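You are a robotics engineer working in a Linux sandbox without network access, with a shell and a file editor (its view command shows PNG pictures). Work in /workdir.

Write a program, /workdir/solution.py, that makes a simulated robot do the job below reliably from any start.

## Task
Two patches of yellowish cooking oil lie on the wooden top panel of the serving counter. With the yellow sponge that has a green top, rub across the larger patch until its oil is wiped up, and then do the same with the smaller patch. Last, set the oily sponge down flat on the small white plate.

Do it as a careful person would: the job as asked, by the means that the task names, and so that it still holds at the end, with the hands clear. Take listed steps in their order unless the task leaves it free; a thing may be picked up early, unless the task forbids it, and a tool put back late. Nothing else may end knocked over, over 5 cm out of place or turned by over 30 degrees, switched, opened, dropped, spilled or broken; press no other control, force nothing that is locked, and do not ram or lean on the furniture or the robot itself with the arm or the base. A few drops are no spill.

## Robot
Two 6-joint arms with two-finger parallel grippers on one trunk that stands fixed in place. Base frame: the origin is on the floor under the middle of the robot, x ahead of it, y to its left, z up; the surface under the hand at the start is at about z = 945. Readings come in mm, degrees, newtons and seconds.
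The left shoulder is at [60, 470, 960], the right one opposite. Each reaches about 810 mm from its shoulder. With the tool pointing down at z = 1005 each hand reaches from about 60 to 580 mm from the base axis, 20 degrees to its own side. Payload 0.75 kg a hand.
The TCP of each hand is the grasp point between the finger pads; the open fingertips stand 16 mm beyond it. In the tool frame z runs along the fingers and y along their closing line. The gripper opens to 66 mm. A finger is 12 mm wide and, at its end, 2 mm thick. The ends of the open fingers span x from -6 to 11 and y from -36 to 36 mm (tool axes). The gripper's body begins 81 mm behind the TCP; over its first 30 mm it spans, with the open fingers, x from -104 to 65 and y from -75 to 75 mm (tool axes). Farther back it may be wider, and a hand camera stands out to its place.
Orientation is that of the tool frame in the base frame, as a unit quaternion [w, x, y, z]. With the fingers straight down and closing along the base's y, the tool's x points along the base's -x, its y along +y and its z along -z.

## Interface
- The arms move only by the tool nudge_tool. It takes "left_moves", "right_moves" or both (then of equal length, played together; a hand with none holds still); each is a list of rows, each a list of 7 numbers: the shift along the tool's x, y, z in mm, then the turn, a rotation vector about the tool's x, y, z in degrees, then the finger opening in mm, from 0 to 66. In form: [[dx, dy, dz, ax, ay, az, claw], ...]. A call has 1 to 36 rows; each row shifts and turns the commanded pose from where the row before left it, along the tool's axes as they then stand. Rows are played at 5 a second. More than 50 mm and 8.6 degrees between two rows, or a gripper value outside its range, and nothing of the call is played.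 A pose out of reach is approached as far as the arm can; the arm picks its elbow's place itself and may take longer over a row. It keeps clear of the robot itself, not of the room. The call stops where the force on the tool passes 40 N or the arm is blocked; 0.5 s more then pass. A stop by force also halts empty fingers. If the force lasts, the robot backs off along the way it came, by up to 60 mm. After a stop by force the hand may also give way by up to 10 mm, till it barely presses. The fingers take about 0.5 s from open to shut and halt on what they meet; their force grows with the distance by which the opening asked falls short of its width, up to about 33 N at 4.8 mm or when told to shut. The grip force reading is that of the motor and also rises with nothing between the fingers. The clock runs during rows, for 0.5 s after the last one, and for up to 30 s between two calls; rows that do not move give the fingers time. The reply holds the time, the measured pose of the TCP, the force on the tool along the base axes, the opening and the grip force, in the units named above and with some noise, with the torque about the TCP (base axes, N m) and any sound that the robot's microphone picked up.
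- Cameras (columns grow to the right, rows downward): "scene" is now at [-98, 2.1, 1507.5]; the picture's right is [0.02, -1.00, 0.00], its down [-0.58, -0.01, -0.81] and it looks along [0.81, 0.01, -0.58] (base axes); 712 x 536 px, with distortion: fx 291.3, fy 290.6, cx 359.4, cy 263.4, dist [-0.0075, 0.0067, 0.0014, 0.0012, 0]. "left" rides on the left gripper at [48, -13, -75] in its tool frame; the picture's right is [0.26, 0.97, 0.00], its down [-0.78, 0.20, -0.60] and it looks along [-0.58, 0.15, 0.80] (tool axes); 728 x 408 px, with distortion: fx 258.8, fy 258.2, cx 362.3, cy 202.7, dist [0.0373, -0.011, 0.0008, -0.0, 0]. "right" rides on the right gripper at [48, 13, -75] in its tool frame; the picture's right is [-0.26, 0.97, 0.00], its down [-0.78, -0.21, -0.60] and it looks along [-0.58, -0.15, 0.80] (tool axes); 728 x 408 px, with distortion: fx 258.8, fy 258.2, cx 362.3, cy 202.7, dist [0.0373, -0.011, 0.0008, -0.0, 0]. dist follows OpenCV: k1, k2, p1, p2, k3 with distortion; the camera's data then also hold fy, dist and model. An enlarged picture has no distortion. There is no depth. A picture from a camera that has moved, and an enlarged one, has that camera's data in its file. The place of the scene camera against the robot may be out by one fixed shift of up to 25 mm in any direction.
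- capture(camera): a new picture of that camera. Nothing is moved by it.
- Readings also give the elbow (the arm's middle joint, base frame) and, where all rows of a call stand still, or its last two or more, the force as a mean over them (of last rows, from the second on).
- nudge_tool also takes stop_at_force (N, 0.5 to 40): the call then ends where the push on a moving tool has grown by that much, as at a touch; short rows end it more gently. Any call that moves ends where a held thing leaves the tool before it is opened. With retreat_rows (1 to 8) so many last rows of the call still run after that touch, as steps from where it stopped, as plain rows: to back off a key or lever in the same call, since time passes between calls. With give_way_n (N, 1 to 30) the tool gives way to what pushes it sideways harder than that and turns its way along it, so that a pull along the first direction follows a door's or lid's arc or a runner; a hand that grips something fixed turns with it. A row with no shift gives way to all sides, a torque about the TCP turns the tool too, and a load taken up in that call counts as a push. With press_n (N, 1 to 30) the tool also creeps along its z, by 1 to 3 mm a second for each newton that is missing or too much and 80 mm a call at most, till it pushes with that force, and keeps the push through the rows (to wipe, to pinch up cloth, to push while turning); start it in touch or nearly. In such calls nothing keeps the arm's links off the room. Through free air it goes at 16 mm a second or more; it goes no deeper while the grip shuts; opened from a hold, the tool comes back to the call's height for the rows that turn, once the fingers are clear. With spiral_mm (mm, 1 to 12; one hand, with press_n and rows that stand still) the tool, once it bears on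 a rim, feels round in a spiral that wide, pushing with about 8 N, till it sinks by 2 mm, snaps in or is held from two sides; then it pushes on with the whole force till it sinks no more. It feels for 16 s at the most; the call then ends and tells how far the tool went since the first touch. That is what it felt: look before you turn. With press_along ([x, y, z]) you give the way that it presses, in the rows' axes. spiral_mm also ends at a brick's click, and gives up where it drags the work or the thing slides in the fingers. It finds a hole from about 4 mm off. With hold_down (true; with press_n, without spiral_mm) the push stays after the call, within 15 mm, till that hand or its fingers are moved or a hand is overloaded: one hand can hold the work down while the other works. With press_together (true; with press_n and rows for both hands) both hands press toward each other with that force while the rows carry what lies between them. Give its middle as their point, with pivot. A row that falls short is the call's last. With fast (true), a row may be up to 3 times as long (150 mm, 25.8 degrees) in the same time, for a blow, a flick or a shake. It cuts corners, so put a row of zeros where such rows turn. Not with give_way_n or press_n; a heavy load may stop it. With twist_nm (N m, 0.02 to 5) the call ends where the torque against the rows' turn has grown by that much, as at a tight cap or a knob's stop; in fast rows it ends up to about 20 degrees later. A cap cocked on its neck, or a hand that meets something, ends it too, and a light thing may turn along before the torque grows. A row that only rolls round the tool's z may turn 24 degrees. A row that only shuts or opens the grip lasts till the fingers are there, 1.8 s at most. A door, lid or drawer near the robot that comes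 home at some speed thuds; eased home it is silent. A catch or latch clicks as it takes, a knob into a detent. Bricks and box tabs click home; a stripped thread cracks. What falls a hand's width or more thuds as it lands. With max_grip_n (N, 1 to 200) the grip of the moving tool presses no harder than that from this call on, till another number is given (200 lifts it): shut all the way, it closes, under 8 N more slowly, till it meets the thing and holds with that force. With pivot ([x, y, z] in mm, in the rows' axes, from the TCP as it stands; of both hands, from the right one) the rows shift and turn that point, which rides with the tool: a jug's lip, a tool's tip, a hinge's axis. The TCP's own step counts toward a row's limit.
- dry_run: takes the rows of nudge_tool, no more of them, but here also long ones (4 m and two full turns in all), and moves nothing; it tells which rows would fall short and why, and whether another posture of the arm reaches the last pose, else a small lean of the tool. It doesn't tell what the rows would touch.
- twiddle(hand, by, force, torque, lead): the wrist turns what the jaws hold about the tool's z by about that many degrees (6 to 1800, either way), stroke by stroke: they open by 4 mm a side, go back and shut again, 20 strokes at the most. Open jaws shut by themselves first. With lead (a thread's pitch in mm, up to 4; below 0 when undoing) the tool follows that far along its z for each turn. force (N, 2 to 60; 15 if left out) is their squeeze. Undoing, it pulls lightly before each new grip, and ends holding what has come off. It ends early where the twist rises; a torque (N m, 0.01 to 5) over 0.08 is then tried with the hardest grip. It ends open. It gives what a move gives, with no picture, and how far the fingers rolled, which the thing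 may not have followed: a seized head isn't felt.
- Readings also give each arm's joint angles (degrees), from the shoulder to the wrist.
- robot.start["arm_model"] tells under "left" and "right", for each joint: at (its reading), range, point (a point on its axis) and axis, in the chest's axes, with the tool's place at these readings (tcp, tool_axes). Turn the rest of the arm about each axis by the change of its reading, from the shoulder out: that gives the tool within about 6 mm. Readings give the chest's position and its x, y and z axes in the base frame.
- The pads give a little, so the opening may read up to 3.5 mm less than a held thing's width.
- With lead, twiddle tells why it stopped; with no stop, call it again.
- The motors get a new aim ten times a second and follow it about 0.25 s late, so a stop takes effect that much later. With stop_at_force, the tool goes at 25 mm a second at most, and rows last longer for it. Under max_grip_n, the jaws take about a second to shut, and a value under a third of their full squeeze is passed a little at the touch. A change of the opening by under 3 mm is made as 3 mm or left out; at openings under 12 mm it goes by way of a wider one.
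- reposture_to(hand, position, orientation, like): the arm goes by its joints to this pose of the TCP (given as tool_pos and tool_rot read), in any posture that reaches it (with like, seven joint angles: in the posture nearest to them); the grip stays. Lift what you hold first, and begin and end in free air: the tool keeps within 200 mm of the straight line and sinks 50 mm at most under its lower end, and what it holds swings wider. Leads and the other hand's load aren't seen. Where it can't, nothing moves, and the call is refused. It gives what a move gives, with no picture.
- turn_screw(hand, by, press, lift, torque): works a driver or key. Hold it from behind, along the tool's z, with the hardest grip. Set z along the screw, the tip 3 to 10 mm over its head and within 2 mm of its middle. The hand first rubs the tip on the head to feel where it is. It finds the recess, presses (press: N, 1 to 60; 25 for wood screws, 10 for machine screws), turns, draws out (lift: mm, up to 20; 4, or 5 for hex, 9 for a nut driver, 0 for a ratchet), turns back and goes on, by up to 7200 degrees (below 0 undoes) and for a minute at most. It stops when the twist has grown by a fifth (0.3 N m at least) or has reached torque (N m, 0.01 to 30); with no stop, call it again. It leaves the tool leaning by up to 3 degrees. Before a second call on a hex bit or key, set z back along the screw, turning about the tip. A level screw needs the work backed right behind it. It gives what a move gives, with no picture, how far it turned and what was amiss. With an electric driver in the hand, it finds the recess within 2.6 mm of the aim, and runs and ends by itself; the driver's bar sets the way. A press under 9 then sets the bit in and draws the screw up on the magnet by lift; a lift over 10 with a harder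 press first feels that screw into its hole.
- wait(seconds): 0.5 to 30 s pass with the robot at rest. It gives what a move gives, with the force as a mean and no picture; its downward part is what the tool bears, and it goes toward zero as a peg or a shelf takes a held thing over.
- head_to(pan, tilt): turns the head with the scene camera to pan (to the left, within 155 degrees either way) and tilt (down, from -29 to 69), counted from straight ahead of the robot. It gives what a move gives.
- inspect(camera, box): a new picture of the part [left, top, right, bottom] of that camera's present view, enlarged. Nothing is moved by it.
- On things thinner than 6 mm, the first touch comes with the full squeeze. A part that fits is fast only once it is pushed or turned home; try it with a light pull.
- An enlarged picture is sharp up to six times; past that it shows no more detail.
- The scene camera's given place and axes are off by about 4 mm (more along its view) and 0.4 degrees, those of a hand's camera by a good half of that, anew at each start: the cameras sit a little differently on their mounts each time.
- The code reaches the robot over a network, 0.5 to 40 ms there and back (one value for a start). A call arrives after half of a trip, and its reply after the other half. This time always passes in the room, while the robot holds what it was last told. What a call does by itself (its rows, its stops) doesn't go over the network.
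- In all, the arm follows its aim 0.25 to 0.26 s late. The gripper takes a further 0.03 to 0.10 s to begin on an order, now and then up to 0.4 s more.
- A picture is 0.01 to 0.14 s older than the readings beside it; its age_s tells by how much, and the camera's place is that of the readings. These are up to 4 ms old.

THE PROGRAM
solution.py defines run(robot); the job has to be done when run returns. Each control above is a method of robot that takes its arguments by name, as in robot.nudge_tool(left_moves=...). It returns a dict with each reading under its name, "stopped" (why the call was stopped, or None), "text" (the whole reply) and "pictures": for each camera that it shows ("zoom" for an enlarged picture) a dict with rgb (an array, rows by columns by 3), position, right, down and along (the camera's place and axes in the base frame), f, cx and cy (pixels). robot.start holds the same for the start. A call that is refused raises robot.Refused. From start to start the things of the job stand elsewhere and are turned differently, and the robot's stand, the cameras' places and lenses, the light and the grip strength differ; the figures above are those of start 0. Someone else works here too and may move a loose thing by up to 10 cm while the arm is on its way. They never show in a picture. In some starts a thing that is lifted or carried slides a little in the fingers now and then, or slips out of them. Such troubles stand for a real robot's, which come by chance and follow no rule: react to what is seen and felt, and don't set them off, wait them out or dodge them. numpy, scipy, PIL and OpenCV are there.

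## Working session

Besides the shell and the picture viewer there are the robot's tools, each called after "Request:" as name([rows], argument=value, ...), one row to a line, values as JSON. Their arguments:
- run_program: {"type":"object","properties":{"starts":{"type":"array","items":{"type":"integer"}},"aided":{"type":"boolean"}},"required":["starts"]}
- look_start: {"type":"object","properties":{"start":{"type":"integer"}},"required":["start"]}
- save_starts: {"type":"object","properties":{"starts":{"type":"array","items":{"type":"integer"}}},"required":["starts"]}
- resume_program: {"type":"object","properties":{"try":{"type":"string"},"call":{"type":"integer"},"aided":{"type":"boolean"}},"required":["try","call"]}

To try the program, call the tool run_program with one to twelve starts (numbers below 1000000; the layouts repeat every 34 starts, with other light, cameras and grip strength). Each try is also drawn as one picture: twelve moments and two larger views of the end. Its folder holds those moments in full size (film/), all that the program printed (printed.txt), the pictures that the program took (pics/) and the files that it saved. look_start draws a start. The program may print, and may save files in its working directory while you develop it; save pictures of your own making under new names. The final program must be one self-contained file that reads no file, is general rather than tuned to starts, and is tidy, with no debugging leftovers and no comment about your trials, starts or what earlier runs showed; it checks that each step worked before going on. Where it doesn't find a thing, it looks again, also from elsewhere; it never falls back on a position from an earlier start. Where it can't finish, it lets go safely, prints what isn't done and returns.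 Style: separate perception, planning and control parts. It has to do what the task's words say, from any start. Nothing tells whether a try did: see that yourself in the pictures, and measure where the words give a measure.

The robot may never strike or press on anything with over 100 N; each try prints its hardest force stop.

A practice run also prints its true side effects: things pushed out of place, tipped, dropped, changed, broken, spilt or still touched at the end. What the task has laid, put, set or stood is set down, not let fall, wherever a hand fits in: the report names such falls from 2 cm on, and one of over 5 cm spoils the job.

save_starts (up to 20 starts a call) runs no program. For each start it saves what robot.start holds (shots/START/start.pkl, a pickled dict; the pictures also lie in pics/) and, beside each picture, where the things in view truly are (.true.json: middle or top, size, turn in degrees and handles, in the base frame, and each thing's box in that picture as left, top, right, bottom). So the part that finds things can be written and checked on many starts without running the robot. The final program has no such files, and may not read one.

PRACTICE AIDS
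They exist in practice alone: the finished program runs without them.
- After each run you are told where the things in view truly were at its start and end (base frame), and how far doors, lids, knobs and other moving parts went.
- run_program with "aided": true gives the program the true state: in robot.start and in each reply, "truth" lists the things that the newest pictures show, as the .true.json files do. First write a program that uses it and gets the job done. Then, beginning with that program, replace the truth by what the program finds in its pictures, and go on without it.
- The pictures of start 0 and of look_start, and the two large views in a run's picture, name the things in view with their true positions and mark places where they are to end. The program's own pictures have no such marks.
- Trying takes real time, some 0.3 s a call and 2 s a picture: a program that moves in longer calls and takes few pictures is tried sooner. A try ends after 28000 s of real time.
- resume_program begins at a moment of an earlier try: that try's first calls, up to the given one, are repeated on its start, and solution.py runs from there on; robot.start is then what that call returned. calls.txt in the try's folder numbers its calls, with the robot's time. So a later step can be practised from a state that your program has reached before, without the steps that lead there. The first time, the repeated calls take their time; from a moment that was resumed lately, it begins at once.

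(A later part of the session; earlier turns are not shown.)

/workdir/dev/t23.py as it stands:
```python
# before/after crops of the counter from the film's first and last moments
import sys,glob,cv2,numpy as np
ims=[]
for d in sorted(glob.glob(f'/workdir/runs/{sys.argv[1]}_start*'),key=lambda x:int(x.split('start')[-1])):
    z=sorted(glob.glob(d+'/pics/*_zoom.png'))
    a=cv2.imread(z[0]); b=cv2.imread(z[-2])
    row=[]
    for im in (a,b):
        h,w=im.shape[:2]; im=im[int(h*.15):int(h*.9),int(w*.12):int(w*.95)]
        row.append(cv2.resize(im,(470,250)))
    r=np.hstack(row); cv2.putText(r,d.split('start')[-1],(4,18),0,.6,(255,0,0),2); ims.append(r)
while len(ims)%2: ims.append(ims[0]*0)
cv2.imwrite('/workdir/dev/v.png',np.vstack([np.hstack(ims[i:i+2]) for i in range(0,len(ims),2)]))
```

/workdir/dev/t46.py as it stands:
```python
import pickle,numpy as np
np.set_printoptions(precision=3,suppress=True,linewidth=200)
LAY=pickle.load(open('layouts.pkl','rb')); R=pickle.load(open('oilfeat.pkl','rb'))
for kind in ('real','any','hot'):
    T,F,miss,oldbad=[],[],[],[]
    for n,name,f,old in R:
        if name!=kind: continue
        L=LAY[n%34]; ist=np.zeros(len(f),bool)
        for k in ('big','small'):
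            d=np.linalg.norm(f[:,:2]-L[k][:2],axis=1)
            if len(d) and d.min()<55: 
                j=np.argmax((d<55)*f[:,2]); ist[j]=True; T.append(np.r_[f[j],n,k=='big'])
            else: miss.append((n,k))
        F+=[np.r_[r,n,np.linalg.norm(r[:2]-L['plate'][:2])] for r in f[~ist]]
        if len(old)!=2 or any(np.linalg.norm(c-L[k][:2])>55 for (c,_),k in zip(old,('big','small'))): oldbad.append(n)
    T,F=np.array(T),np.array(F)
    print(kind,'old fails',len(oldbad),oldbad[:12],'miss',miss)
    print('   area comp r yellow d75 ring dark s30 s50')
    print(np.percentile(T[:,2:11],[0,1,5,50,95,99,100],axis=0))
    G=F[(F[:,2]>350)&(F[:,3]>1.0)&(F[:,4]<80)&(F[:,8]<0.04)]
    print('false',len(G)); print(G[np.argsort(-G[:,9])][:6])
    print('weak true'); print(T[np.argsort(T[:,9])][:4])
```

```bash
cd /workdir; cat parts/1_geometry.py; cat parts/3_planning.py
```

```text
"""Wipe two patches of oil off the counter with the sponge, then lay the sponge on the plate.

The head camera maps the counter. A hand camera guides the jaws round the sponge and
tells how the map is shifted against that arm. Lengths are in mm, angles in degrees,
forces in newtons.
"""
from dataclasses import dataclass
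from itertools import chain

import cv2
import numpy as np
from scipy import ndimage
from scipy.optimize import least_squares
from scipy.spatial import cKDTree
from scipy.spatial.transform import Rotation

COUNTER_Z = 945.0
SPONGE_LENGTH, SPONGE_WIDTH, SPONGE_HEIGHT = 94.3, 63.7, 32.0
PLATE_RADIUS, PLATE_RIM, PLATE_FLOOR = 85.1, 20.0, 6.0
HANDS = ("left", "right")
UP = np.array([0.0, 0.0, 1.0])


# ---------------------------------------------------------------------------------------
# Geometry
# ---------------------------------------------------------------------------------------

def turn(vector):
    """The rotation matrix of a rotation vector."""
    return Rotation.from_rotvec(vector, degrees=True).as_matrix()


def bearing(vector):
    """The direction of vectors, as seen from above."""
    return np.degrees(np.arctan2(vector[..., 1], vector[..., 0]))


def direction(heading):
    """Level unit vectors along the given headings."""
    angle = np.radians(heading)
    return np.stack([np.cos(angle), np.sin(angle), np.zeros_like(angle)], -1)


def level_distance(points, other):
    """How far points lie from another, as seen from above."""
    return np.linalg.norm(points[..., :2] - other[:2], axis=-1)


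def wrapped(angle, period=360.0):
    return (angle + period / 2) % period - period / 2


@dataclass
class Pose:
    position: np.ndarray
    axes: np.ndarray

    @staticmethod
    def level(position, heading):
        return Pose(np.asarray(position, float), turn(heading * UP))

    @property
    def heading(self):
        return wrapped(bearing(self.axes[:, 1]) - 90.0)

    def __matmul__(self, other):
        return Pose(self.apply(other.position), self.axes @ other.axes)

    def inverse(self):
        return Pose(-self.axes.T @ self.position, self.axes.T)

    def apply(self, points):
        return np.asarray(points) @ self.axes.T + self.position

    def shifted(self, shift):
        return Pose(self.position + shift, self.axes)

    def turned(self, vector, pivot):
        """This pose, turned about the pivot by a rotation vector."""
        spin = turn(vector)
        return Pose(pivot + spin @ (self.position - pivot), spin @ self.axes)

    def turn_to(self, other):
        """The rotation vector, in this pose's axes, that leads to the other pose's axes."""
        return Rotation.from_matrix(self.axes.T @ other.axes).as_rotvec(degrees=True)


class View:
    """A picture with the model of the camera that took it."""

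    def __init__(self, picture):
        self.rgb = np.asarray(picture["rgb"])
        left, _, right = np.linalg.svd([picture[k] for k in ("right", "down", "along")])
        self.pose = Pose(np.asarray(picture["position"], float), (left @ right).T)
        self.focal = np.array([picture["f"], picture.get("fy", picture["f"])])
        self.centre = np.array([picture["cx"], picture["cy"]])
        self.dist = np.asarray(picture.get("dist", np.zeros(5)), float)
        self.size = np.array(self.rgb.shape[1::-1])

    def project(self, points):
        local = self.pose.inverse().apply(points)
        x, y = (local[..., k] / np.maximum(local[..., 2], 1.0) for k in (0, 1))
        k1, k2, p1, p2 = self.dist[:4]
        r2 = np.minimum(x * x + y * y, 4.0)
        radial = 1 + k1 * r2 + k2 * r2 * r2
        bent = np.stack([x * radial + 2 * p1 * x * y + p2 * (r2 + 2 * x * x),
                         y * radial + p1 * (r2 + 2 * y * y) + 2 * p2 * x * y], -1)
        return bent * self.focal + self.centre

    def on_level(self, pixels, z):
        """Where the rays through the pixels meet the level plane at height z."""
        bent = (np.asarray(pixels, float).reshape(-1, 1, 2) - self.centre) / self.focal
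        plain = cv2.undistortPoints(bent, np.eye(3), self.dist).reshape(-1, 2)
        rays = np.c_[plain, np.ones(len(plain))] @ self.pose.axes.T
        depth = (z - self.pose.position[2]) / np.minimum(rays[:, 2:], -1e-3)
        return self.pose.position + rays * depth

    def pixels_per_mm(self, point):
        return self.focal[0] / np.linalg.norm(point - self.pose.position)


@dataclass
class Area:
    """A level rectangle."""
    low: np.ndarray
    high: np.ndarray
    z: float

    @staticmethod
    def around(point, half_sizes):
        return Area(point[:2] - half_sizes, point[:2] + half_sizes, point[2])

    @property
    def corners(self):
        return np.array([[x, y, self.z] for x in (self.low[0], self.high[0])
                         for y in (self.low[1], self.high[1])])


# ---------------------------------------------------------------------------------------
# Planning
# ---------------------------------------------------------------------------------------

CARRY_HEIGHT, HIGH_CARRY_HEIGHT = 34.0, 56.0
LOOK_HEIGHT = 65.0
TIP_CLEARANCE = 9.0
TOP_HEIGHT = SPONGE_HEIGHT - TIP_CLEARANCE
LANE_SHIFT = 16.0
OBSTACLE_MARGIN = 18.0
SPOT_CLEARANCE = 62.0
TILTS = (0.0, 10.0, 20.0, 30.0, 38.0, 45.0, 50.0)
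MAX_TILT = 56.0


@dataclass(frozen=True)
class Grip:
    """A hold across the sponge's width; the fingers lean forward along it for more reach."""
    hand: str
    tilt: float

    @property
    def cost(self):
        """Upright fingertips snag on the sponge's top edge; leaning far, the camera sees little."""
        return 1.5 * (self.tilt < 30.0) + abs(self.tilt - 30.0) / 200.0

    def pose(self, height=0.0):
        """The tool in the sponge's frame, at this height on the line that it comes in along."""
        lean = np.radians(self.tilt)
        back = 0.35 * self.tilt + 0.6 * height * np.tan(lean)
        up = TIP_CLEARANCE + 16.0 * np.cos(lean) + 10.0 * np.sin(lean) + height
        return Pose(np.array([-back, 0.0, up]), turn([0.0, 180.0 - self.tilt, 0.0]))

    def offset(self, sponge, tool):
        """How far the tool stands to the side of this grip on the sponge, and above it."""
        return ((sponge.inverse() @ tool).position - self.pose().position)[1:]


GRIPS = [Grip(hand, tilt) for hand in HANDS for tilt in TILTS]


class Reach:
    """What one arm reaches. Its shift takes points of the map to the arm's own readings."""

    def __init__(self, model, chest):
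        joints = np.array(model["point"])
        self.shoulder = joints[1] + chest
        self.upper = np.linalg.norm(joints[3] - joints[1])
        self.fore = np.linalg.norm(joints[5] - joints[3])
        self.hand = np.linalg.norm(model["tcp"] - joints[5])
        self.shift = np.zeros(3)

    def outward(self, points):
        """The heading from the shoulder to points of the map."""
        return bearing(points + self.shift - self.shoulder)

    def raised(self, tool, rise):
        """The tool's pose after the shoulder alone has raised it that far."""
        wrist = tool.apply(-self.hand * UP)
        axis = np.cross(direction(bearing(wrist - self.shoulder)), UP)
        lever = np.cross(axis, tool.position - self.shoulder)[2]
        return tool.turned(axis * np.degrees(rise / lever), self.shoulder)

    def posture(self, tool, points, heading):
        """The wrist's place from the shoulder, and the forearm's slope in radians."""
        along, up = (tool.position - self.hand * tool.axes[:, 2])[[0, 2]]
        wrist = points + self.shift + along * direction(heading) + up * UP - self.shoulder
        span = np.linalg.norm(wrist, axis=-1)
        fold = (span ** 2 + self.fore ** 2 - self.upper ** 2) / (2 * span * self.fore)
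        return wrist, np.arcsin(wrist[..., 2] / span) - np.arccos(np.clip(fold, -1.0, 1.0))

    def strain(self, grip, points, heading, height=0.0):
        """How near the arm is to its limits with the sponge at these points: 0 easy, 1 limit.

        The elbow has to stay bent: near full stretch the joints' friction reads as a collision.
        """
        tool = grip.pose(height)
        wrist, slope = self.posture(tool, points, heading)
        span, radius = np.linalg.norm(wrist, axis=-1), np.linalg.norm(wrist[..., :2], axis=-1)
        aside = wrapped(heading - bearing(wrist))
        forward, down = tool.axes[0, 2] * np.cos(np.radians(aside)), -tool.axes[2, 2]
        bend = np.degrees(np.arccos(forward * np.cos(slope) - down * np.sin(slope)))
        roll = np.degrees(np.arctan2(tool.axes[0, 2] * np.sin(np.radians(aside)),
                                     forward * np.sin(slope) + down * np.cos(slope)))
        longest = self.upper + self.fore - 26.0
        measures = ((span, longest - 75.0, longest), (radius, 280.0, 160.0),
                    (bend, 45.0, 9.0), (bend, 108.0, 122.0),
                    (np.abs(roll), 45.0, 100.0), (np.abs(aside), 70.0, 140.0))
        return np.max([np.maximum((value - easy) / (limit - easy), 0.0)
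                       for value, easy, limit in measures], 0)

    def pick_strain(self, grip, points, heading):
        return np.maximum(self.strain(grip, points, heading),
                          self.strain(grip, points, heading, LOOK_HEIGHT))

    def goal_strain(self, grip, goal):
        heading = self.outward(goal.point)
        return max(self.strain(grip, goal.point + step * direction(heading), heading)
                   for step in goal.span)

    def view_clearance(self, grip, points, eye, centre):
        """How far round the centre the eye sees the counter, with the sponge over these points."""
        heading = self.outward(points)
        wrist, slope = self.posture(grip.pose(CARRY_HEIGHT), points, heading)
        forearm = np.cos(slope)[:, None] * direction(heading) + np.sin(slope)[:, None] * UP
        base = self.shoulder - self.shift
        joints = (points + CARRY_HEIGHT * UP, base + wrist, base + wrist - self.fore * forearm)
        clearance = np.inf
        for link, widths in enumerate(((55.0, 80.0, 110.0, 90.0), (60.0, 55.0, 55.0, 55.0, 55.0))):
            for share, width in zip(np.linspace(0.0, 1.0, len(widths)), widths):
                ray = joints[link] + share * (joints[link + 1] - joints[link]) - eye
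                scale = (centre[2] - eye[2]) / ray[:, 2]
                cast = np.linalg.norm(eye + ray * scale[:, None] - centre, axis=1)
                clearance = np.minimum(clearance, cast - width * scale)
        return clearance


@dataclass
class Goal:
    """A place that the sponge has to reach, with the nearest and farthest steps out from it."""
    point: np.ndarray
    span: tuple


@dataclass
class FreeCounter:
    """Points of the counter, each with its distance to the nearest edge or thing."""
    points: np.ndarray
    clearance: np.ndarray

    def without(self, centre, radius):
        distance = level_distance(self.points, centre) - radius
        return FreeCounter(self.points, np.minimum(self.clearance, distance))

    def is_passable(self, start, end):
        """Whether nothing stands in the way of a sponge carried low from start to end."""
        way = np.linspace(start[:2], end[:2], 30)
        return self.clearance[cKDTree(self.points[:, :2]).query(way)[1]].min() > 58.0

    def spots(self):
        """The places with room for the sponge, and a cost that grows as the room gets tight."""
        roomy = self.clearance > SPOT_CLEARANCE
        return self.points[roomy], np.maximum(0.0, 95.0 - self.clearance[roomy]) / 50.0


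def work_cost(reach, grip, goals):
    """How hard the goals are with this grip; a later one out of reach means a change of grip."""
    strains = [reach.goal_strain(grip, goal) for goal in goals]
    if strains[0] > 1.0:
        return np.inf
    return (max(strain for strain in strains if strain <= 1.0) + grip.cost
            + 3.0 * sum(strain > 1.0 for strain in strains))


def limited(strain):
    """The strain as a cost, endless beyond the arm's limits."""
    return np.where(strain <= 1.0, strain, np.inf)


def plan_relay(reaches, carrier, start, goals, free):
    """Where the carrying grip should lay the sponge for a better one: (cost, point, heading)."""
    points, tightness = free.spots()
    best = (np.inf, None, None)
    detour = level_distance(points, start) / 1000.0
    for worker in GRIPS if len(points) else []:
        reach = reaches[worker.hand]
        cost = work_cost(reach, worker, goals)
        for aside in (0.0, -25.0, 25.0) if cost < best[0] else ():
            taking = reach.outward(points) + aside
            take = limited(reach.pick_strain(worker, points, taking) + 0.15)
            for laying in (wrapped(taking), wrapped(taking + 180.0)):
                lay = limited(reaches[carrier.hand].pick_strain(carrier, points, laying))
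                total = cost + 0.5 * (take + lay) + tightness + detour + abs(aside) / 200.0
                k = total.argmin()
                if total[k] < best[0]:
                    best = (total[k], points[k], laying[k])
    return best


def plan_nearest_spot(reach, grip, start, free):
    """The nearest free place where this grip can lay the sponge, or None."""
    points, _ = free.spots()
    cost = level_distance(points, start) + limited(
        reach.pick_strain(grip, points, reach.outward(points)))
    return points[cost.argmin()] if np.isfinite(cost).any() else None


@dataclass(frozen=True)
class Pick:
    grip: Grip
    heading: float
    for_relay: bool


def plan_pick(reaches, sponge, goals, free, relay_cost, favoured):
    """The best way to take the sponge, or None if no arm reaches it.

    The grip serves the goals itself, or else carries the sponge to where another can.
    """
    best, lowest = None, np.inf
    for for_relay in (False, True):
        for grip in GRIPS:
            reach = reaches[grip.hand]
            strain, heading = min((reach.pick_strain(grip, sponge.position, heading), heading)
                                  for heading in wrapped(sponge.heading + np.array([0.0, 180.0])))
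            cost = 0.5 * limited(strain) + 0.3 * (grip.hand != favoured)
            if not for_relay:
                cost += work_cost(reach, grip, goals)
            elif cost + relay_cost < lowest:
                cost += relay_cost + grip.cost + plan_relay(
                    reaches, grip, sponge.position, goals, free)[0]
            else:
                continue
            if cost < lowest:
                best, lowest = Pick(grip, heading, for_relay), cost
    return best


def plan_lanes(reach, grip, oil, obstacles):
    """Arcs about the shoulder that cover the oil and miss the obstacles: (radius, from, to).

    On such an arc only the shoulder swings, so the sponge keeps its height and pressure.
    """
    def polar(points):
        return level_distance(points + reach.shift, reach.shoulder), reach.outward(points)

    radii, angles = polar(oil)
    obstacle_radii, obstacle_angles = polar(obstacles)
    middle, centre = (radii.min() + radii.max()) / 2, (angles.min() + angles.max()) / 2
    shift = max(LANE_SHIFT, np.ptp(radii) / 2 + 25.0 - SPONGE_LENGTH / 2)

    def lanes_about(middle):
        for radius in (middle, middle + shift, middle - shift):
            degree = np.radians(radius)
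            half = max(np.ptp(angles) / 2 * degree + 18.0, 40.0)
            in_lane = np.abs(obstacle_radii - radius) < SPONGE_LENGTH / 2 + OBSTACLE_MARGIN
            ahead = (obstacle_angles[in_lane] - centre) * degree
            margin = SPONGE_WIDTH / 2 + OBSTACLE_MARGIN
            low = max(-half, ahead[ahead < 0].max(initial=-np.inf) + margin)
            high = min(half, ahead[ahead >= 0].min(initial=np.inf) - margin)
            point = arc_point(reach, radius, centre, oil[0, 2])
            if high - low > 25.0 and reach.strain(grip, point, centre) <= 1.0:
                yield radius, centre + low / degree, centre + high / degree

    def coverage(lanes):
        passes = sum((np.abs(radii - radius) < SPONGE_LENGTH / 2 - 12.0)
                     & (np.abs(angles - np.clip(angles, low, high)) * np.radians(radius) < 8.0)
                     for radius, low, high in lanes)
        return np.sum(np.sqrt(np.minimum(passes, 2)))

    return max((list(lanes_about(middle + offset)) for offset in (0.0, -10.0, 10.0, -20.0, 20.0)),
               key=coverage)


def arc_point(reach, radius, angle, z):
    """The point of the map at this distance and heading from the shoulder."""
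    return np.r_[(reach.shoulder - reach.shift + radius * direction(angle))[:2], z]


def plan_steps_aside(reach, grip, start, eye, centre, radius, free):
    """Places well apart to hold the sponge in, with the eye seeing that far round the centre."""
    points = free.points
    hidden = np.maximum(0.0, radius - reach.view_clearance(grip, points, eye, centre))
    cost = (limited(reach.strain(grip, points, reach.outward(points)) + 0.1)
            + hidden / 15.0 + np.maximum(0.0, 75.0 - free.clearance) / 20.0
            + level_distance(points, start) / 200.0)
    places = []
    while len(places) < 4 and np.isfinite(cost.min()):
        places.append(points[cost.argmin()])
        cost[level_distance(points, places[-1]) < 90.0] = np.inf
    return places


def plan_plate_aim(reach, grip, plate):
    """Where on the plate's floor to lay the sponge and with what tilt, or None if out of reach.

    For a far plate the fingers lean further forward and aim a little short of its middle.
    """
    heading = reach.outward(plate)
    for short in np.arange(0.0, 19.0):
        point = plate + PLATE_FLOOR * UP - short * direction(heading)
        tilt = min(grip.tilt + 1.5 * short, grip.tilt + 10.0, MAX_TILT)
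        if reach.strain(Grip(grip.hand, tilt), point, heading) <= 1.0:
            return point, tilt
    return None


def pitched_sponge(point, heading, pitch):
    """The pose of a sponge over the point that rests on its near end."""
    near_end = point - SPONGE_LENGTH / 2 * direction(heading)
    return Pose.level(point, heading).turned(pitch * direction(heading - 90.0), near_end)
```

```bash
cd /workdir; wc parts/4_control.py; head -c 29000 parts/4_control.py
```

```text
  700  3146 30260 parts/4_control.py
# ---------------------------------------------------------------------------------------
# Control
# ---------------------------------------------------------------------------------------

OPEN, SHUT = 66.0, 0.0
GRIP_FORCE, RUB_FORCE, TOUCH_FORCE = 11.0, 4.0, 3.0
CENTRED = 0.8
HELD_GAPS = (18.0, 59.0)
MAX_ROWS = 36
STROKES_PER_LANE = 6
ATTEMPTS = 10


class Setback(Exception):
    """A step went wrong, and can be tried again from a fresh look."""


class GiveUp(Exception):
    """The job can't be finished."""


class Arm:
    """Moves one arm and knows how it holds the sponge."""

    def __init__(self, robot, hand):
        self.robot, self.hand = robot, hand
        self.reach = Reach(robot.start["arm_model"][hand], np.array(robot.start["chest position"]))
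        self.opening = OPEN
        self.grip = None     # the grip on the sponge, while it is held
        self.hold = None     # the tool's pose in the held sponge's frame
        self.lean = None     # how a level sponge reads, seen outward from the shoulder
        self.flanked = None  # the sponge's pose, while the open fingers may be beside it
        self.read(robot.start)
        view = View(robot.start["pictures"][hand])
        self.given_mount = self.pose.inverse() @ view.pose
        self.mounts = []
        self.learn_mount(view)

    def read(self, reply):
        w, x, y, z = reply[self.hand + "_tool_rot"]
        self.pose = Pose(np.array(reply[self.hand + "_tool_pos"]),
                         Rotation.from_quat([x, y, z, w]).as_matrix())
        self.gap = reply[self.hand + "_finger_gap"]

    def learn_mount(self, view):
        """Note where the hand camera sits on the tool, if both open fingertips show."""
        mount = camera_on_tool(view, self.pose)
        if mount is not None:
            self.mounts.append(mount.position)

    def look(self, tips_are_free=False):
        """A picture from the hand camera, placed where the fingertips show it to be."""
        view = View(self.robot.capture(camera=self.hand)["pictures"][self.hand])
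        self.pose = view.pose @ self.given_mount.inverse()
        if tips_are_free:
            self.learn_mount(view)
        if self.mounts:
            view.pose = self.pose @ Pose(np.median(self.mounts, 0), self.given_mount.axes)
        return view

    def play(self, rows, **options):
        """Play rows of (shift, turn); raises a Setback on a stop or when the sponge is gone."""
        rows = [[*map(float, row), self.opening] for row in rows]
        for first in range(0, len(rows), MAX_ROWS):
            reply = self.robot.nudge_tool(
                **{self.hand + "_moves": rows[first:first + MAX_ROWS]}, **options)
            self.read(reply)
            if self.grip and self.gap < HELD_GAPS[0]:
                self.grip = None
                raise Setback("the sponge slipped out of the fingers")
            if reply["stopped"]:
                raise Setback(reply["stopped"])

    def follow(self, poses, step):
        """Go through the poses, in rows no longer than the step."""
        rows, last = [], self.pose
        for pose in poses:
            shift, spin = pose.position - last.position, last.turn_to(pose)
            count = int(max(np.linalg.norm(shift) / step, np.linalg.norm(spin) / 6.0)) + 1
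            for k in range(count):
                axes = last.axes @ turn(spin * k / count)
                rows.append(np.r_[axes.T @ shift, spin] / count)
            last = pose
        self.play(rows + [np.zeros(6)])

    def move(self, target, tolerance, step=30.0):
        """Go to the target, and correct the soft joints' error until the tool is this near it."""
        for _ in range(4):
            self.follow([target], step)
            if np.linalg.norm(target.position - self.pose.position) < tolerance:
                return

    def hoist(self, rise):
        """Raise the tool by the shoulder alone.

        The tool neither strays sideways nor, with the shoulder's slack taken up, dips afterwards.
        """
        goal = self.pose.position[2] + rise
        for _ in range(12):
            left = goal - self.pose.position[2]
            if left < 1.5:
                return
            self.follow([self.reach.raised(self.pose, max(left + 1.0, 5.0))], 12.0)

    def press_down(self, force):
        """Creep down until the sponge bears on what lies under it."""
        for _ in range(5):
            height = self.pose.position[2]
            self.play(np.zeros((10, 6)), press_n=force,
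                      press_along=[float(v) for v in -self.pose.axes[2]])
            if height - self.pose.position[2] < 1.5:
                return

    def unload(self):
        """Take the pressure off: raise the aim until the tool just begins to follow."""
        height = self.pose.position[2]
        for _ in range(10):
            self.follow([self.pose.shifted(3.5 * UP)], 8.0)
            if self.pose.position[2] > height + 2.0:
                return

    def open(self):
        self.grip, self.opening = None, OPEN
        self.play(np.zeros((3, 6)))

    def shut(self):
        self.opening = SHUT
        self.play(np.zeros((6, 6)), max_grip_n=GRIP_FORCE)
        if not HELD_GAPS[0] < self.gap < HELD_GAPS[1]:
            raise Setback("the fingers did not close on the sponge")

    def track(self, sponge, tips_are_free=False):
        """Find the sponge near its last pose; gives its pose and how deep it is dented.

        If it doesn't show clearly, its last pose stands and the dent counts as endless.
        """
        view = self.look(tips_are_free)
        outline = green_outline(view)
        seen = fit_sponge(view, outline, sponge, 3.0, 1.5)
        if seen is None:
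            return sponge, np.inf
        return seen, dent_depth(view, seen, outline)

    def step_by(self, sponge, shift, axes=None):
        """Shift the tool along the sponge's length, across it and up; turn it to given axes."""
        position = self.pose.position + turn(sponge.heading * UP) @ shift
        self.follow([Pose(position, self.pose.axes if axes is None else axes)], 8.0)

    def step_to(self, sponge, grip, height):
        """Go to the grip's pose at this height on the sponge."""
        wanted = grip.pose(height)
        self.step_by(sponge, wanted.position - (sponge.inverse() @ self.pose).position,
                     sponge.axes @ wanted.axes)

    def edge_along(self, sponge, grip, rise, tolerance):
        """Centre the open fingers on the sponge and, if they are centred, rise or sink a little."""
        aside, _ = grip.offset(sponge, self.pose)
        if abs(aside) > tolerance:
            self.step_by(sponge, [0.0, -aside - 0.6 * np.sign(aside), 0.0])
        else:
            self.step_by(sponge, grip.pose(rise).position - grip.pose().position - [0, aside, 0])

    def straddle(self, sponge, grip):
        """Lower the open fingers round the sponge, which only just fits; gives its last pose."""
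        for _ in range(4):
            for height in (46.0, 37.0, 30.0):
                self.step_to(sponge, grip, height)
                before, (sponge, dent) = sponge, self.track(sponge, tips_are_free=height > 35.0)
                if np.isinf(dent) or np.linalg.norm(sponge.position - before.position) > 20.0:
                    raise Setback("the sponge did not stay where it was")
            self.flanked = sponge
            inside = self.enter(sponge, grip)
            if inside is not None:
                break
            self.get_clear()
        else:
            raise Setback("a finger keeps catching on the sponge")
        for _ in range(6):
            aside, height = grip.offset(inside, self.pose)
            if height < 2.0:
                return inside
            drop = grip.pose(max(height - 10.0, 0.0)).position - grip.pose(height).position
            self.step_by(inside, drop - [0.0, aside, 0.0])
            inside, _ = self.track(inside)
            if abs(sponge.turn_to(inside)[0]) > 5.0:
                break
        raise Setback("the fingers did not get down round the sponge")

    def enter(self, sponge, grip):
        """Ease the fingertips past the sponge's top; gives its pose, or None if one catches."""
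        seen = sponge
        for _ in range(20):
            _, height = grip.offset(seen, self.pose)
            self.edge_along(seen, grip, -3.0 if height < 30.0 else -5.0, CENTRED)
            seen, dent = self.track(seen)
            aside, height = grip.offset(seen, self.pose)
            if height < TOP_HEIGHT and (dent > 2.2 or abs(sponge.turn_to(seen)[0]) > 1.3):
                return None
            if height < TOP_HEIGHT - 5.0 and abs(aside) < 2 * CENTRED:
                return seen
        return None

    def draw_out(self, sponge, resting):
        """Raise the open fingers until their tips show above the sponge.

        If it comes along instead, gives the last poses of tool and sponge at which it was resting
        with the tips well down its sides.
        """
        lowest = np.inf
        for _ in range(16):
            view = self.look()
            sponge = fit_sponge(view, green_outline(view), sponge, 3.0, 1.5, np.inf) or sponge
            clearance = tip_clearances(sponge, self.pose).min()
            top = self.pose.position[2] - clearance
            lowest = min(lowest, top)
            if clearance > 6.0:
                break
            if top > lowest + 5.0:
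                return resting
            if top < lowest + 1.5 and clearance < -9.0:
                resting = self.pose, sponge
            self.hoist(4.0)
        return None

    def get_clear(self):
        """Get the open fingers off the sponge.

        If it clings to them, lower it again and, if they have not left its sides, seat it anew.
        """
        resting = self.pose, self.flanked
        for _ in range(10):
            resting = self.draw_out(self.flanked, resting)
            if resting is None:
                self.flanked = None
                return
            tool, self.flanked = resting
            beside = tip_clearances(self.flanked, self.pose).max() < -6.0
            self.move(tool, 2.5, step=8.0)
            if beside:
                self.shut()
                self.press_down(TOUCH_FORCE)
                self.unload()
                self.open()
        raise Setback("the sponge clings to the open fingers")

    def release(self):
        self.unload()
        self.flanked = self.pose @ self.hold.inverse()
        self.open()
        self.get_clear()

    def close_on(self, sponge, grip):
        """Take hold of the sponge, whose pose is given as the arm reads it."""
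        self.shut()
        self.flanked = None
        hold = sponge.inverse() @ self.pose
        hold = hold.turned(-hold.heading * UP, hold.position)
        self.grip, self.hold = grip, Pose(hold.position * [1, 0, 1], hold.axes)
        outward = bearing(sponge.position - self.reach.shoulder)
        self.lean = turn(-outward * UP) @ sponge.axes @ turn((outward - sponge.heading) * UP)

    @property
    def sponge_point(self):
        """Where the held sponge is on the map."""
        return (self.pose @ self.hold.inverse()).position - self.reach.shift

    def holding_at(self, point, heading):
        """The tool's pose that has the held sponge level at a point of the map."""
        outward = self.reach.outward(point)
        axes = turn(outward * UP) @ self.lean @ turn((heading - outward) * UP)
        return Pose(point + self.reach.shift, axes) @ self.hold

    def lean_to(self, tilt):
        """Lean the fingers further. The sponge tips half way back as it is set down."""
        self.hold = self.hold.turned([0.0, self.grip.tilt - tilt, 0.0], self.hold.position)
        self.grip = Grip(self.hand, tilt)

    def lift(self, z):
        """Raise the held sponge, to at least the height z of the map."""
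        self.hoist(max(z - self.sponge_point[2], 3.0))

    def carry(self, point, heading, z):
        """Lift the sponge to the height z and take it to above a point of the map."""
        start, start_heading = np.r_[self.sponge_point[:2], point[2]], self.pose.heading
        self.lift(z)
        shares = np.linspace(0.0, 1.0, 3 + int(abs(heading - start_heading) / 30.0))[1:]
        poses = [self.holding_at(start + share * (point - start),
                                 start_heading + share * (heading - start_heading))
                 for share in shares]
        self.follow([self.reach.raised(pose, z - point[2]) for pose in poses], 25.0)

    def touch_down(self, point, heading, force):
        """Lower the held sponge from above onto the point; gives how high above it it stops."""
        for height in (22.0, 10.0):
            self.follow([self.reach.raised(self.holding_at(point, heading), height)], 10.0)
        self.press_down(force)
        return self.sponge_point[2] - point[2]

    def sweep(self, angles):
        """Swing about the shoulder to each of these headings in turn."""
        now = self.reach.outward(self.sponge_point)
        path = np.concatenate([np.linspace(a, b, 7)[1:] for a, b in zip([now, *angles], angles)])
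        self.follow([self.pose.turned((angle - now) * UP, self.reach.shoulder) for angle in path],
                    25.0)

    def park(self):
        """Take the empty hand up and to its own side, clear of the counter and the view."""
        if self.opening != OPEN:
            self.open()
        if self.flanked:
            self.get_clear()
        self.hoist(COUNTER_Z + 110.0 - self.pose.position[2])
        rest = Pose(self.reach.shoulder + [230.0, 0.0, 190.0], turn([0.0, 180.0, 0.0]))
        if np.linalg.norm(rest.position - self.pose.position) > 30.0:
            self.move(rest, 25.0)


class Head:
    """Finds the things of the job with the head camera. Its sightings make up the map."""

    AIMS = ((0.0, 48.0), (-15.0, 55.0), (15.0, 42.0), (0.0, 36.0))

    def __init__(self, robot):
        self.robot = robot
        self.area = Area(np.array([180.0, -520.0]), np.array([860.0, 420.0]), COUNTER_Z)
        self.aim = self.whole = None

    @property
    def eye(self):
        return self.whole.pose.position

    def turn_to(self, aim):
        if aim != self.aim:
            self.robot.head_to(pan=aim[0], tilt=aim[1])
            self.robot.wait(seconds=0.5)
            self.aim = aim
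            self.whole = View(self.robot.capture(camera="scene")["pictures"]["scene"])

    def zoom(self, area):
        """An enlarged picture of the area."""
        pixels = self.whole.project(area.corners)
        size = self.whole.size
        middle = np.clip((pixels.min(0) + pixels.max(0)) / 2, size / 12, size - size / 12)
        half = np.maximum(np.ptp(pixels, axis=0) / 2, size / 12)
        box = np.r_[np.maximum(middle - half, 0), np.minimum(middle + half, size)]
        reply = self.robot.inspect(camera="scene", box=[int(edge) for edge in box])
        return View(reply["pictures"]["zoom"])

    def search(self, what, find):
        """What find gives, with the head turned to other angles if need be."""
        for aim in (self.aim or self.AIMS[0], *self.AIMS[1:], self.AIMS[0]):
            self.turn_to(aim)
            found = find()
            if found is not None:
                return found
        raise GiveUp(f"could not find {what}")

    def plate_near(self, point, reach):
        """The plate's middle and apparent radius if it shows within reach of the point."""
        area = Area.around(np.r_[point[:2], self.area.z], PLATE_RADIUS + 25.0 + reach)
        return find_plate(self.zoom(area), area)

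    def plate(self):
        """The plate's middle and apparent radius."""
        def find():
            rough = find_plate(self.zoom(self.area), self.area)
            return rough and self.plate_near(rough[0], 10.0)
        return self.search("the plate", find)

    def measure_level(self):
        """Set the counter's height on the map so that the plate has its true size."""
        _, radius = self.plate()
        drop = self.eye[2] - self.area.z - PLATE_RIM
        self.area.z += float(np.clip(drop * (1 - PLATE_RADIUS / radius), -35.0, 35.0))

    def patches(self):
        def find():
            patches = find_oil(self.zoom(self.area), self.area)
            return patches if len(patches) == 2 else None
        return self.search("both patches of oil", find)

    def leftovers(self, patch, others):
        area = Area.around(patch.centre, np.array([90.0, 170.0]))
        return find_leftovers(self.zoom(area), area, patch, others)

    def sponge(self, plate):
        """The sponge's pose, on the counter or on the plate."""
        def find():
            rough = spot_sponge(self.zoom(self.area), self.area.z)
            if rough is None:
                return None
            close = self.zoom(Area.around(rough.position, 110.0))
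            from_plate = np.linalg.norm(rough.position - plate)
            z = self.area.z + PLATE_FLOOR * (from_plate < PLATE_RADIUS - 15.0)
            tilt_slack = 10.0 if from_plate < PLATE_RADIUS + SPONGE_LENGTH / 2 else 0.01
            guess = spot_sponge(close, z)
            fitted = guess and fit_sponge(close, green_outline(close), guess, 20.0, tilt_slack)
            return fitted and come_to_rest(close, fitted, z)
        return self.search("the sponge", find)

    def held_sponge(self, guess):
        return fit_held_sponge(self.zoom(Area.around(guess.position, 110.0)), guess)

    def free_counter(self, sponge, plate):
        return FreeCounter(*find_free_counter(self.zoom(self.area), self.area, sponge, plate))


# ---------------------------------------------------------------------------------------
# The job
# ---------------------------------------------------------------------------------------

class Job:
    """The steps of the job, each checked before the next."""

    def __init__(self, robot):
        self.robot = robot
        self.head = Head(robot)
        self.arms = {hand: Arm(robot, hand) for hand in HANDS}
        self.reaches = {hand: arm.reach for hand, arm in self.arms.items()}
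        self.gauged = set()
        self.relay_cost = 0.9
        self.was_set_on_plate = False
        self.patches, self.plate, self.free = [], None, None
        self.to_do = ["wipe up the larger patch", "wipe up the smaller patch",
                      "set the sponge down on the plate"]

    @property
    def holder(self):
        return next((arm for arm in self.arms.values() if arm.grip), None)

    @property
    def goals(self):
        """The places that the sponge still has to reach, in their order."""
        return [*(Goal(patch.centre, (-LANE_SHIFT, LANE_SHIFT)) for patch in self.patches),
                Goal(self.plate + PLATE_FLOOR * UP, (-30.0,))]

    def run(self):
        self.retry(self.survey)
        while self.patches:
            self.retry(self.wipe)
            self.patches.pop(0)
            print("done:", self.to_do.pop(0))
        self.retry(self.lay_on_plate)
        print("done:", self.to_do.pop(0))

    def retry(self, step):
        """Do a step; after a setback, draw back and begin it afresh."""
        for _ in range(ATTEMPTS):
            try:
                return step()
            except (Setback, self.robot.Refused) as trouble:
                print("trying again:", trouble)
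                self.recover()
        raise GiveUp("too many setbacks")

    def recover(self):
        """Lift a held sponge clear and take empty hands out of the way."""
        for arm in self.arms.values():
            for _ in range(ATTEMPTS):
                try:
                    if arm.grip:
                        arm.lift(self.head.area.z + CARRY_HEIGHT)
                    else:
                        arm.park()
                    break
                except (Setback, self.robot.Refused) as trouble:
                    print("while drawing back:", trouble)

    def survey(self):
        """With both hands out of the view, map the plate and the two patches."""
        for arm in self.arms.values():
            arm.park()
        self.head.measure_level()
        for reach in self.reaches.values():
            reach.shift = (COUNTER_Z - self.head.area.z) * UP
        self.plate, _ = self.head.plate()
        self.patches = self.head.patches()

    def free_counter(self):
        free = self.free.without(self.plate, PLATE_RADIUS)
        for patch in self.patches:
            free = free.without(patch.centre, patch.radius + 10.0)
        return free

    def locate_plate(self):
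        """Find the plate again. While the hand may hide it, a new place has to show twice."""
        sightings = [self.plate]
        steps = self.step_aside(self.holder, self.plate, PLATE_RADIUS + 60.0) if self.holder else ()
        for _ in chain([None], steps):
            found = self.head.plate_near(self.plate, 110.0)
            if found and level_distance(np.array(sightings), found[0]).min() < 10.0:
                break
            sightings += [found[0]] if found else []
        else:
            found = self.head.plate()
        self.plate = found[0]

    def take_sponge(self, serves):
        """The arm that holds the sponge with a grip that serves, after a relay if need be."""
        for _ in range(4):
            for_relay = False
            if not self.holder:
                for_relay = self.pick_up().for_relay
            self.locate_plate()
            if not for_relay and serves(self.holder):
                return self.holder
            self.relay(self.holder)
        raise GiveUp("no grip on the sponge reaches the place")

    def pick_up(self):
        """Find the sponge, choose a grip and lift it; gives the pick that was made."""
        self.locate_plate()
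        sponge = self.head.sponge(self.plate)
        self.free = self.head.free_counter(sponge.position, self.plate)
        pick = None
        for _ in range(4):
            plan = plan_pick(self.reaches, sponge, self.goals, self.free_counter(),
                             self.relay_cost, pick and pick.grip.hand)
            if plan is None:
                raise GiveUp("the sponge is out of reach")
            if plan == pick:
                break
            if pick and pick.grip.hand != plan.grip.hand:
                self.arms[pick.grip.hand].park()
            pick, seen = plan, self.gauge(plan.grip, plan.heading, sponge)
        arm = self.arms[pick.grip.hand]
        seen = arm.straddle(seen, pick.grip)
        self.set_shift(arm, seen.position - sponge.position)
        arm.close_on(seen, pick.grip)
        self.was_set_on_plate = False
        arm.lift(self.head.area.z + CARRY_HEIGHT)
        return pick

    def set_shift(self, arm, shift):
        """Tie this arm to the map. An arm not yet gauged borrows the same shift."""
        self.gauged.add(arm.hand)
        for hand, reach in self.reaches.items():
            if hand == arm.hand or hand not in self.gauged:
                reach.shift = shift

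    def gauge(self, grip, heading, sponge):
        """Bring the hand over the sponge; gives the sponge's pose as that arm reads it."""
        arm = self.arms[grip.hand]
        expected = Pose.level(sponge.position + arm.reach.shift, heading)
        arm.move(expected @ grip.pose(LOOK_HEIGHT), 15.0)
        view = arm.look(tips_are_free=True)
        if sponge_has_moved(self.head.zoom(Area.around(sponge.position, 180.0)), sponge):
            raise Setback("the sponge has been moved")
        seen = fit_sponge(view, green_outline(view), expected, 30.0, 5.0)
        if seen is None or np.linalg.norm(seen.position - expected.position) > 60.0:
            raise Setback("the hand camera doesn't see the sponge where it should be")
        self.set_shift(arm, seen.position - sponge.position)
        return seen

    def carry_over(self, arm, point, heading):
        """Take the sponge to above a point of the map, as low as the things on the way allow."""
        low = self.free.without(self.plate, PLATE_RADIUS).is_passable(arm.sponge_point, point)
        z = self.head.area.z + (CARRY_HEIGHT if low else HIGH_CARRY_HEIGHT)
        arm.carry(point, heading, z)

    def step_aside(self, arm, centre, radius):
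        """Hold the sponge in one place after another that should leave this circle in view."""
        for point in plan_steps_aside(arm.reach, arm.grip, arm.sponge_point, self.head.eye,
                                      centre, radius, self.free):
            self.carry_over(arm, point, arm.reach.outward(point))
            yield

    def set_down(self, arm, point, heading, force):
        """Bring the held sponge to bear on a point of the map."""
        height = arm.touch_down(point, heading, force)
        if height > 18.0:
            raise Setback("the sponge came down on something")

    def leave(self, arm):
        """Let go of the resting sponge and take the hand away."""
        arm.release()
        self.recover()

    def relay(self, arm):
        """Lay the sponge on the counter where a better grip can take it."""
        _, point, heading = plan_relay(self.reaches, arm.grip, arm.sponge_point, self.goals,
                                       self.free_counter())
        if point is None:
            raise GiveUp("no grip on the sponge reaches the place")
        self.carry_over(arm, point, heading)
        self.set_down(arm, point, heading, TOUCH_FORCE)
        self.leave(arm)
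        self.relay_cost += 1.0

    def wipe(self):
        """Rub the first patch, and then what is left of it, until the wood is clean."""
        oil, film_rounds = self.patches[0].points, 0
        for _ in range(7):
            arm = self.take_sponge(lambda arm: self.lanes(arm, oil))
            for lane in self.lanes(arm, oil):
                self.rub(arm, *lane)
            oil, film = self.leftovers(arm)
            if not len(oil):
                if not len(film) or film_rounds == 2:
                    return
                film_rounds += 1
            oil = np.vstack([oil, film])
        raise GiveUp("some oil does not come off")

    def leftovers(self, arm):
        """The oil and film left of the first patch. What moves with the arm is only its shadow."""
        patch, *others = self.patches
        earlier = None
        for _ in self.step_aside(arm, patch.centre, patch.radius + 70.0):
            found = self.head.leftovers(patch, others)
            if found and earlier:
                return map(common_points, found, earlier)
            if found and not any(map(len, found)):
                return found
            earlier = found or earlier
        if earlier:
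            return earlier
        raise Setback("the wiped place is hidden")

    def lanes(self, arm, oil):
        rim = self.plate + PLATE_RADIUS * direction(np.arange(0.0, 360.0, 5.0))
        obstacles = np.vstack([rim, *(patch.points for patch in self.patches[1:])])
        return plan_lanes(arm.reach, arm.grip, oil, obstacles)

    def rub(self, arm, radius, low, high):
        """Press the sponge on at the lane's nearer end and rub to and fro along it."""
        now = arm.reach.outward(arm.sponge_point)
        first, second = sorted((low, high), key=lambda angle: abs(angle - now))
        point = arc_point(arm.reach, radius, first, self.head.area.z)
        self.carry_over(arm, point, first)
        self.set_down(arm, point, first, RUB_FORCE)
        arm.sweep([second, first] * (STROKES_PER_LANE // 2))

    def lay_on_plate(self):
        """Lay the sponge on the plate, and look at how it lies."""
        if self.holder or not (self.was_set_on_plate and self.lies_in_plate()):
            self.set_on_plate()
            if not self.lies_in_plate():
                raise Setback("the sponge doesn't lie flat in the plate")

    def set_on_plate(self):
        """Set the sponge down in the middle of the plate and let go."""
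        arm = self.take_sponge(lambda arm: self.plate_aim(arm) is not None)
        point, tilt = self.plate_aim(arm)
        heading = arm.reach.outward(point)
        expected = pitched_sponge(point, heading, (tilt - arm.grip.tilt) / 2)
        arm.lean_to(tilt)
        for _ in range(3):
            self.carry_over(arm, point, heading)
            self.check_plate()
            self.set_down(arm, point, heading, TOUCH_FORCE)
            self.check_plate()
            seen = self.head.held_sponge(expected)
            if seen is None or min(level_distance(seen.position, place)
                                   for place in (point, self.plate)) < 8.0:
                break
            arm.reach.shift = arm.reach.shift - 0.8 * (seen.position - expected.position)
        self.was_set_on_plate = True
        self.leave(arm)

    def lies_in_plate(self):
        self.locate_plate()
        sponge = self.head.sponge(self.plate)
        slant = np.degrees(np.arccos(sponge.axes[2, 2]))
        return level_distance(sponge.position, self.plate) < 24.0 and slant < 6.0

    def plate_aim(self, arm):
        return plan_plate_
```

```bash
cd /workdir; tail -c +29001 parts/4_control.py; cd dev; python3 t46.py; python3 t23.py 039
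```

```text
aim(arm.reach, arm.grip, self.plate)

    def check_plate(self):
        """Make sure that what shows of the plate beside the hand is still in its place."""
        found = self.head.plate_near(self.plate, 110.0)
        if found and np.linalg.norm(found[0] - self.plate) > 8.0:
            raise Setback("the plate has been moved")

    def let_go(self):
        """Lay a held sponge on the nearest free place of the counter and clear the hands."""
        arm = self.holder
        if arm:
            point = plan_nearest_spot(arm.reach, arm.grip, arm.sponge_point, self.free_counter())
            if point is None:
                point = np.r_[arm.sponge_point[:2], self.head.area.z]
            heading = arm.reach.outward(point)
            try:
                self.carry_over(arm, point, heading)
                arm.touch_down(point, heading, TOUCH_FORCE)
                arm.release()
            except (Setback, self.robot.Refused) as trouble:
                print("while laying the sponge down:", trouble)
            arm.grip = None
        self.recover()


def run(robot):
    job = Job(robot)
    try:
        job.run()
    except GiveUp as reason:
        job.let_go()
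        print(f"Stopped: {reason}. Not done: {'; '.join(job.to_do)}.")
real old fails 1 [561938] miss []
   area comp r yellow d75 ring dark s30 s50
[[ 228.       1.606    8.485    0.004    0.374   -0.043    0.       0.294    0.346]
 [ 978.08     1.833   22.498    0.083    0.382   -0.039    0.       0.373    0.43 ]
 [1331.2      2.104   24.352    0.109    0.407   -0.031    0.       0.411    0.446]
 [2228.       2.301   30.927    0.169    0.565    0.002    0.       0.458    0.483]
 [3190.6      2.437   37.736    0.221    0.601    0.016    0.       0.504    0.535]
 [3928.       2.5     41.683    0.242    0.61     0.02     0.       0.516    0.542]
 [4088.       3.167   44.045    0.343    0.631    0.091    0.       0.527    0.556]]
false 394
[[ 839.    -110.     540.       2.443   14.866   -0.067    0.898    0.024    0.       0.654    0.749  316.     309.095]
 [ 845.     118.     904.       2.127   20.616   -0.074    1.052    0.019    0.       0.628    0.78   114.     275.523]
 [ 504.    -456.    4884.       1.105   66.483   -0.079    1.248    0.024    0.023    0.528    0.733  205.     207.196]
 [ 565.    -463.    4596.       1.124   63.953   -0.115    1.18     0.02     0.001    0.514    0.798  165.     429.019]
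 [ 826.    -498.     732.       1.336   23.409    0.065    0.51     0.088    0.       0.416    0.444  160.     547.899]
 [ 817.    -495.    2096.       1.816   33.971    0.077    0.602    0.055    0.002    0.396    0.442  306.     521.739]]
weak true
[[   300.      -234.       228.         3.167      8.485      0.177      0.441      0.091      0.         0.294      0.346    411.         0.   ]
 [   328.      -277.       684.         1.625     20.518      0.178      0.494      0.006      0.         0.315      0.461    103.         0.   ]
 [   387.      -293.      1368.         2.367     24.042      0.131      0.413     -0.01       0.         0.354      0.461    165.         0.   ]
 [   365.      -275.      1324.         2.17      24.698      0.044      0.389     -0.018      0.         0.367      0.456 561938.         0.   ]]
any old fails 2 [309, 561938] miss []
   area comp r yellow d75 ring dark s30 s50
[[ 228.       1.625    8.485   -0.022    0.374   -0.044    0.       0.287    0.346]
 [ 978.08     1.834   22.498    0.018    0.385   -0.041    0.       0.373    0.429]
 [1294.       2.102   24.352    0.085    0.404   -0.031    0.       0.405    0.446]
 [2240.       2.298   30.927    0.163    0.565    0.002    0.       0.458    0.484]
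 [3194.2      2.443   37.736    0.221    0.601    0.016    0.       0.504    0.535]
 [3934.2      2.49    41.616    0.24     0.614    0.02     0.       0.518    0.544]
 [4096.       3.167   44.045    0.343    0.624    0.087    0.       0.535    0.561]]
false 404
[[ 849.     -57.     424.       2.099   14.213   -0.012    1.011    0.033    0.016    0.805    0.93   307.     386.988]
 [ 839.    -110.     540.       2.443   14.866   -0.072    0.882    0.02     0.       0.652    0.733  316.     309.095]
 [ 834.    -103.     408.       2.814   12.042   -0.048    1.004    0.019    0.       0.651    0.824  208.     305.221]
 [ 845.     118.     904.       2.127   20.616   -0.075    1.051    0.021    0.       0.625    0.775  114.     275.523]
 [ 848.    -106.     356.       2.781   11.314   -0.048    0.846    0.022    0.       0.607    0.725  110.     277.108]
 [ 504.    -456.    4880.       1.085   67.052   -0.083    1.23     0.024    0.023    0.52     0.722  205.     207.196]]
weak true
[[ 300.    -234.     228.       3.167    8.485    0.18     0.439    0.087    0.       0.287    0.346  411.       0.   ]
 [ 328.    -277.     684.       1.625   20.518    0.178    0.5      0.005    0.       0.312    0.459  103.       0.   ]
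 [ 387.    -293.    1384.       2.269   24.698    0.128    0.405   -0.012    0.       0.364    0.461  165.       0.   ]
 [ 339.    -287.    1164.       2.101   23.537    0.154    0.504   -0.007    0.       0.372    0.505  205.       0.   ]]
hot old fails 10 [16, 119, 313, 322, 335, 411, 415, 612029, 748033, 561938] miss []
   area comp r yellow d75 ring dark s30 s50
[[ 228.       1.625    8.485   -0.027    0.376   -0.043    0.       0.296    0.354]
 [ 999.64     1.837   22.498   -0.001    0.387   -0.039    0.       0.373    0.437]
 [1325.       2.105   24.352    0.017    0.41    -0.031    0.       0.414    0.451]
 [2242.       2.3     30.927    0.117    0.57     0.002    0.       0.462    0.487]
 [3198.2      2.445   37.736    0.188    0.606    0.016    0.       0.506    0.54 ]
 [3936.24     2.5     41.34     0.226    0.616    0.02     0.       0.52     0.55 ]
 [4092.       3.167   43.417    0.343    0.636    0.091    0.       0.531    0.56 ]]
false 450
[[ 847.     -96.     516.       1.947   16.279   -0.03     0.991    0.       0.       0.965    1.007  416.     281.258]
 [ 838.     -98.     944.       1.584   24.413   -0.033    1.01    -0.002    0.001    0.921    0.98   314.     272.531]
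 [ 841.    -105.     792.       1.729   21.401   -0.07     1.012    0.       0.       0.909    0.949  208.     310.807]
 [ 846.    -108.     572.       1.986   16.971   -0.049    1.015    0.       0.       0.899    0.99     4.     314.231]
 [ 846.     113.     820.       1.894   20.809   -0.037    1.13     0.029    0.       0.882    0.994  318.     277.764]
 [ 847.     -71.     528.       2.182   15.556   -0.038    0.965    0.007    0.       0.83     0.915  161.     283.924]]
weak true
[[   300.      -234.       228.         3.167      8.485      0.085      0.447      0.091      0.         0.296      0.354    411.         0.   ]
 [   328.      -277.       684.         1.625     20.518      0.133      0.498      0.004      0.         0.315      0.464    103.         0.   ]
 [   387.      -293.      1364.         2.36      24.042      0.105      0.416     -0.01       0.         0.356      0.466    165.         0.   ]
 [   364.      -275.      1292.         2.028     25.239      0.046      0.391     -0.014      0.         0.367      0.467 561938.         0.   ]]
```

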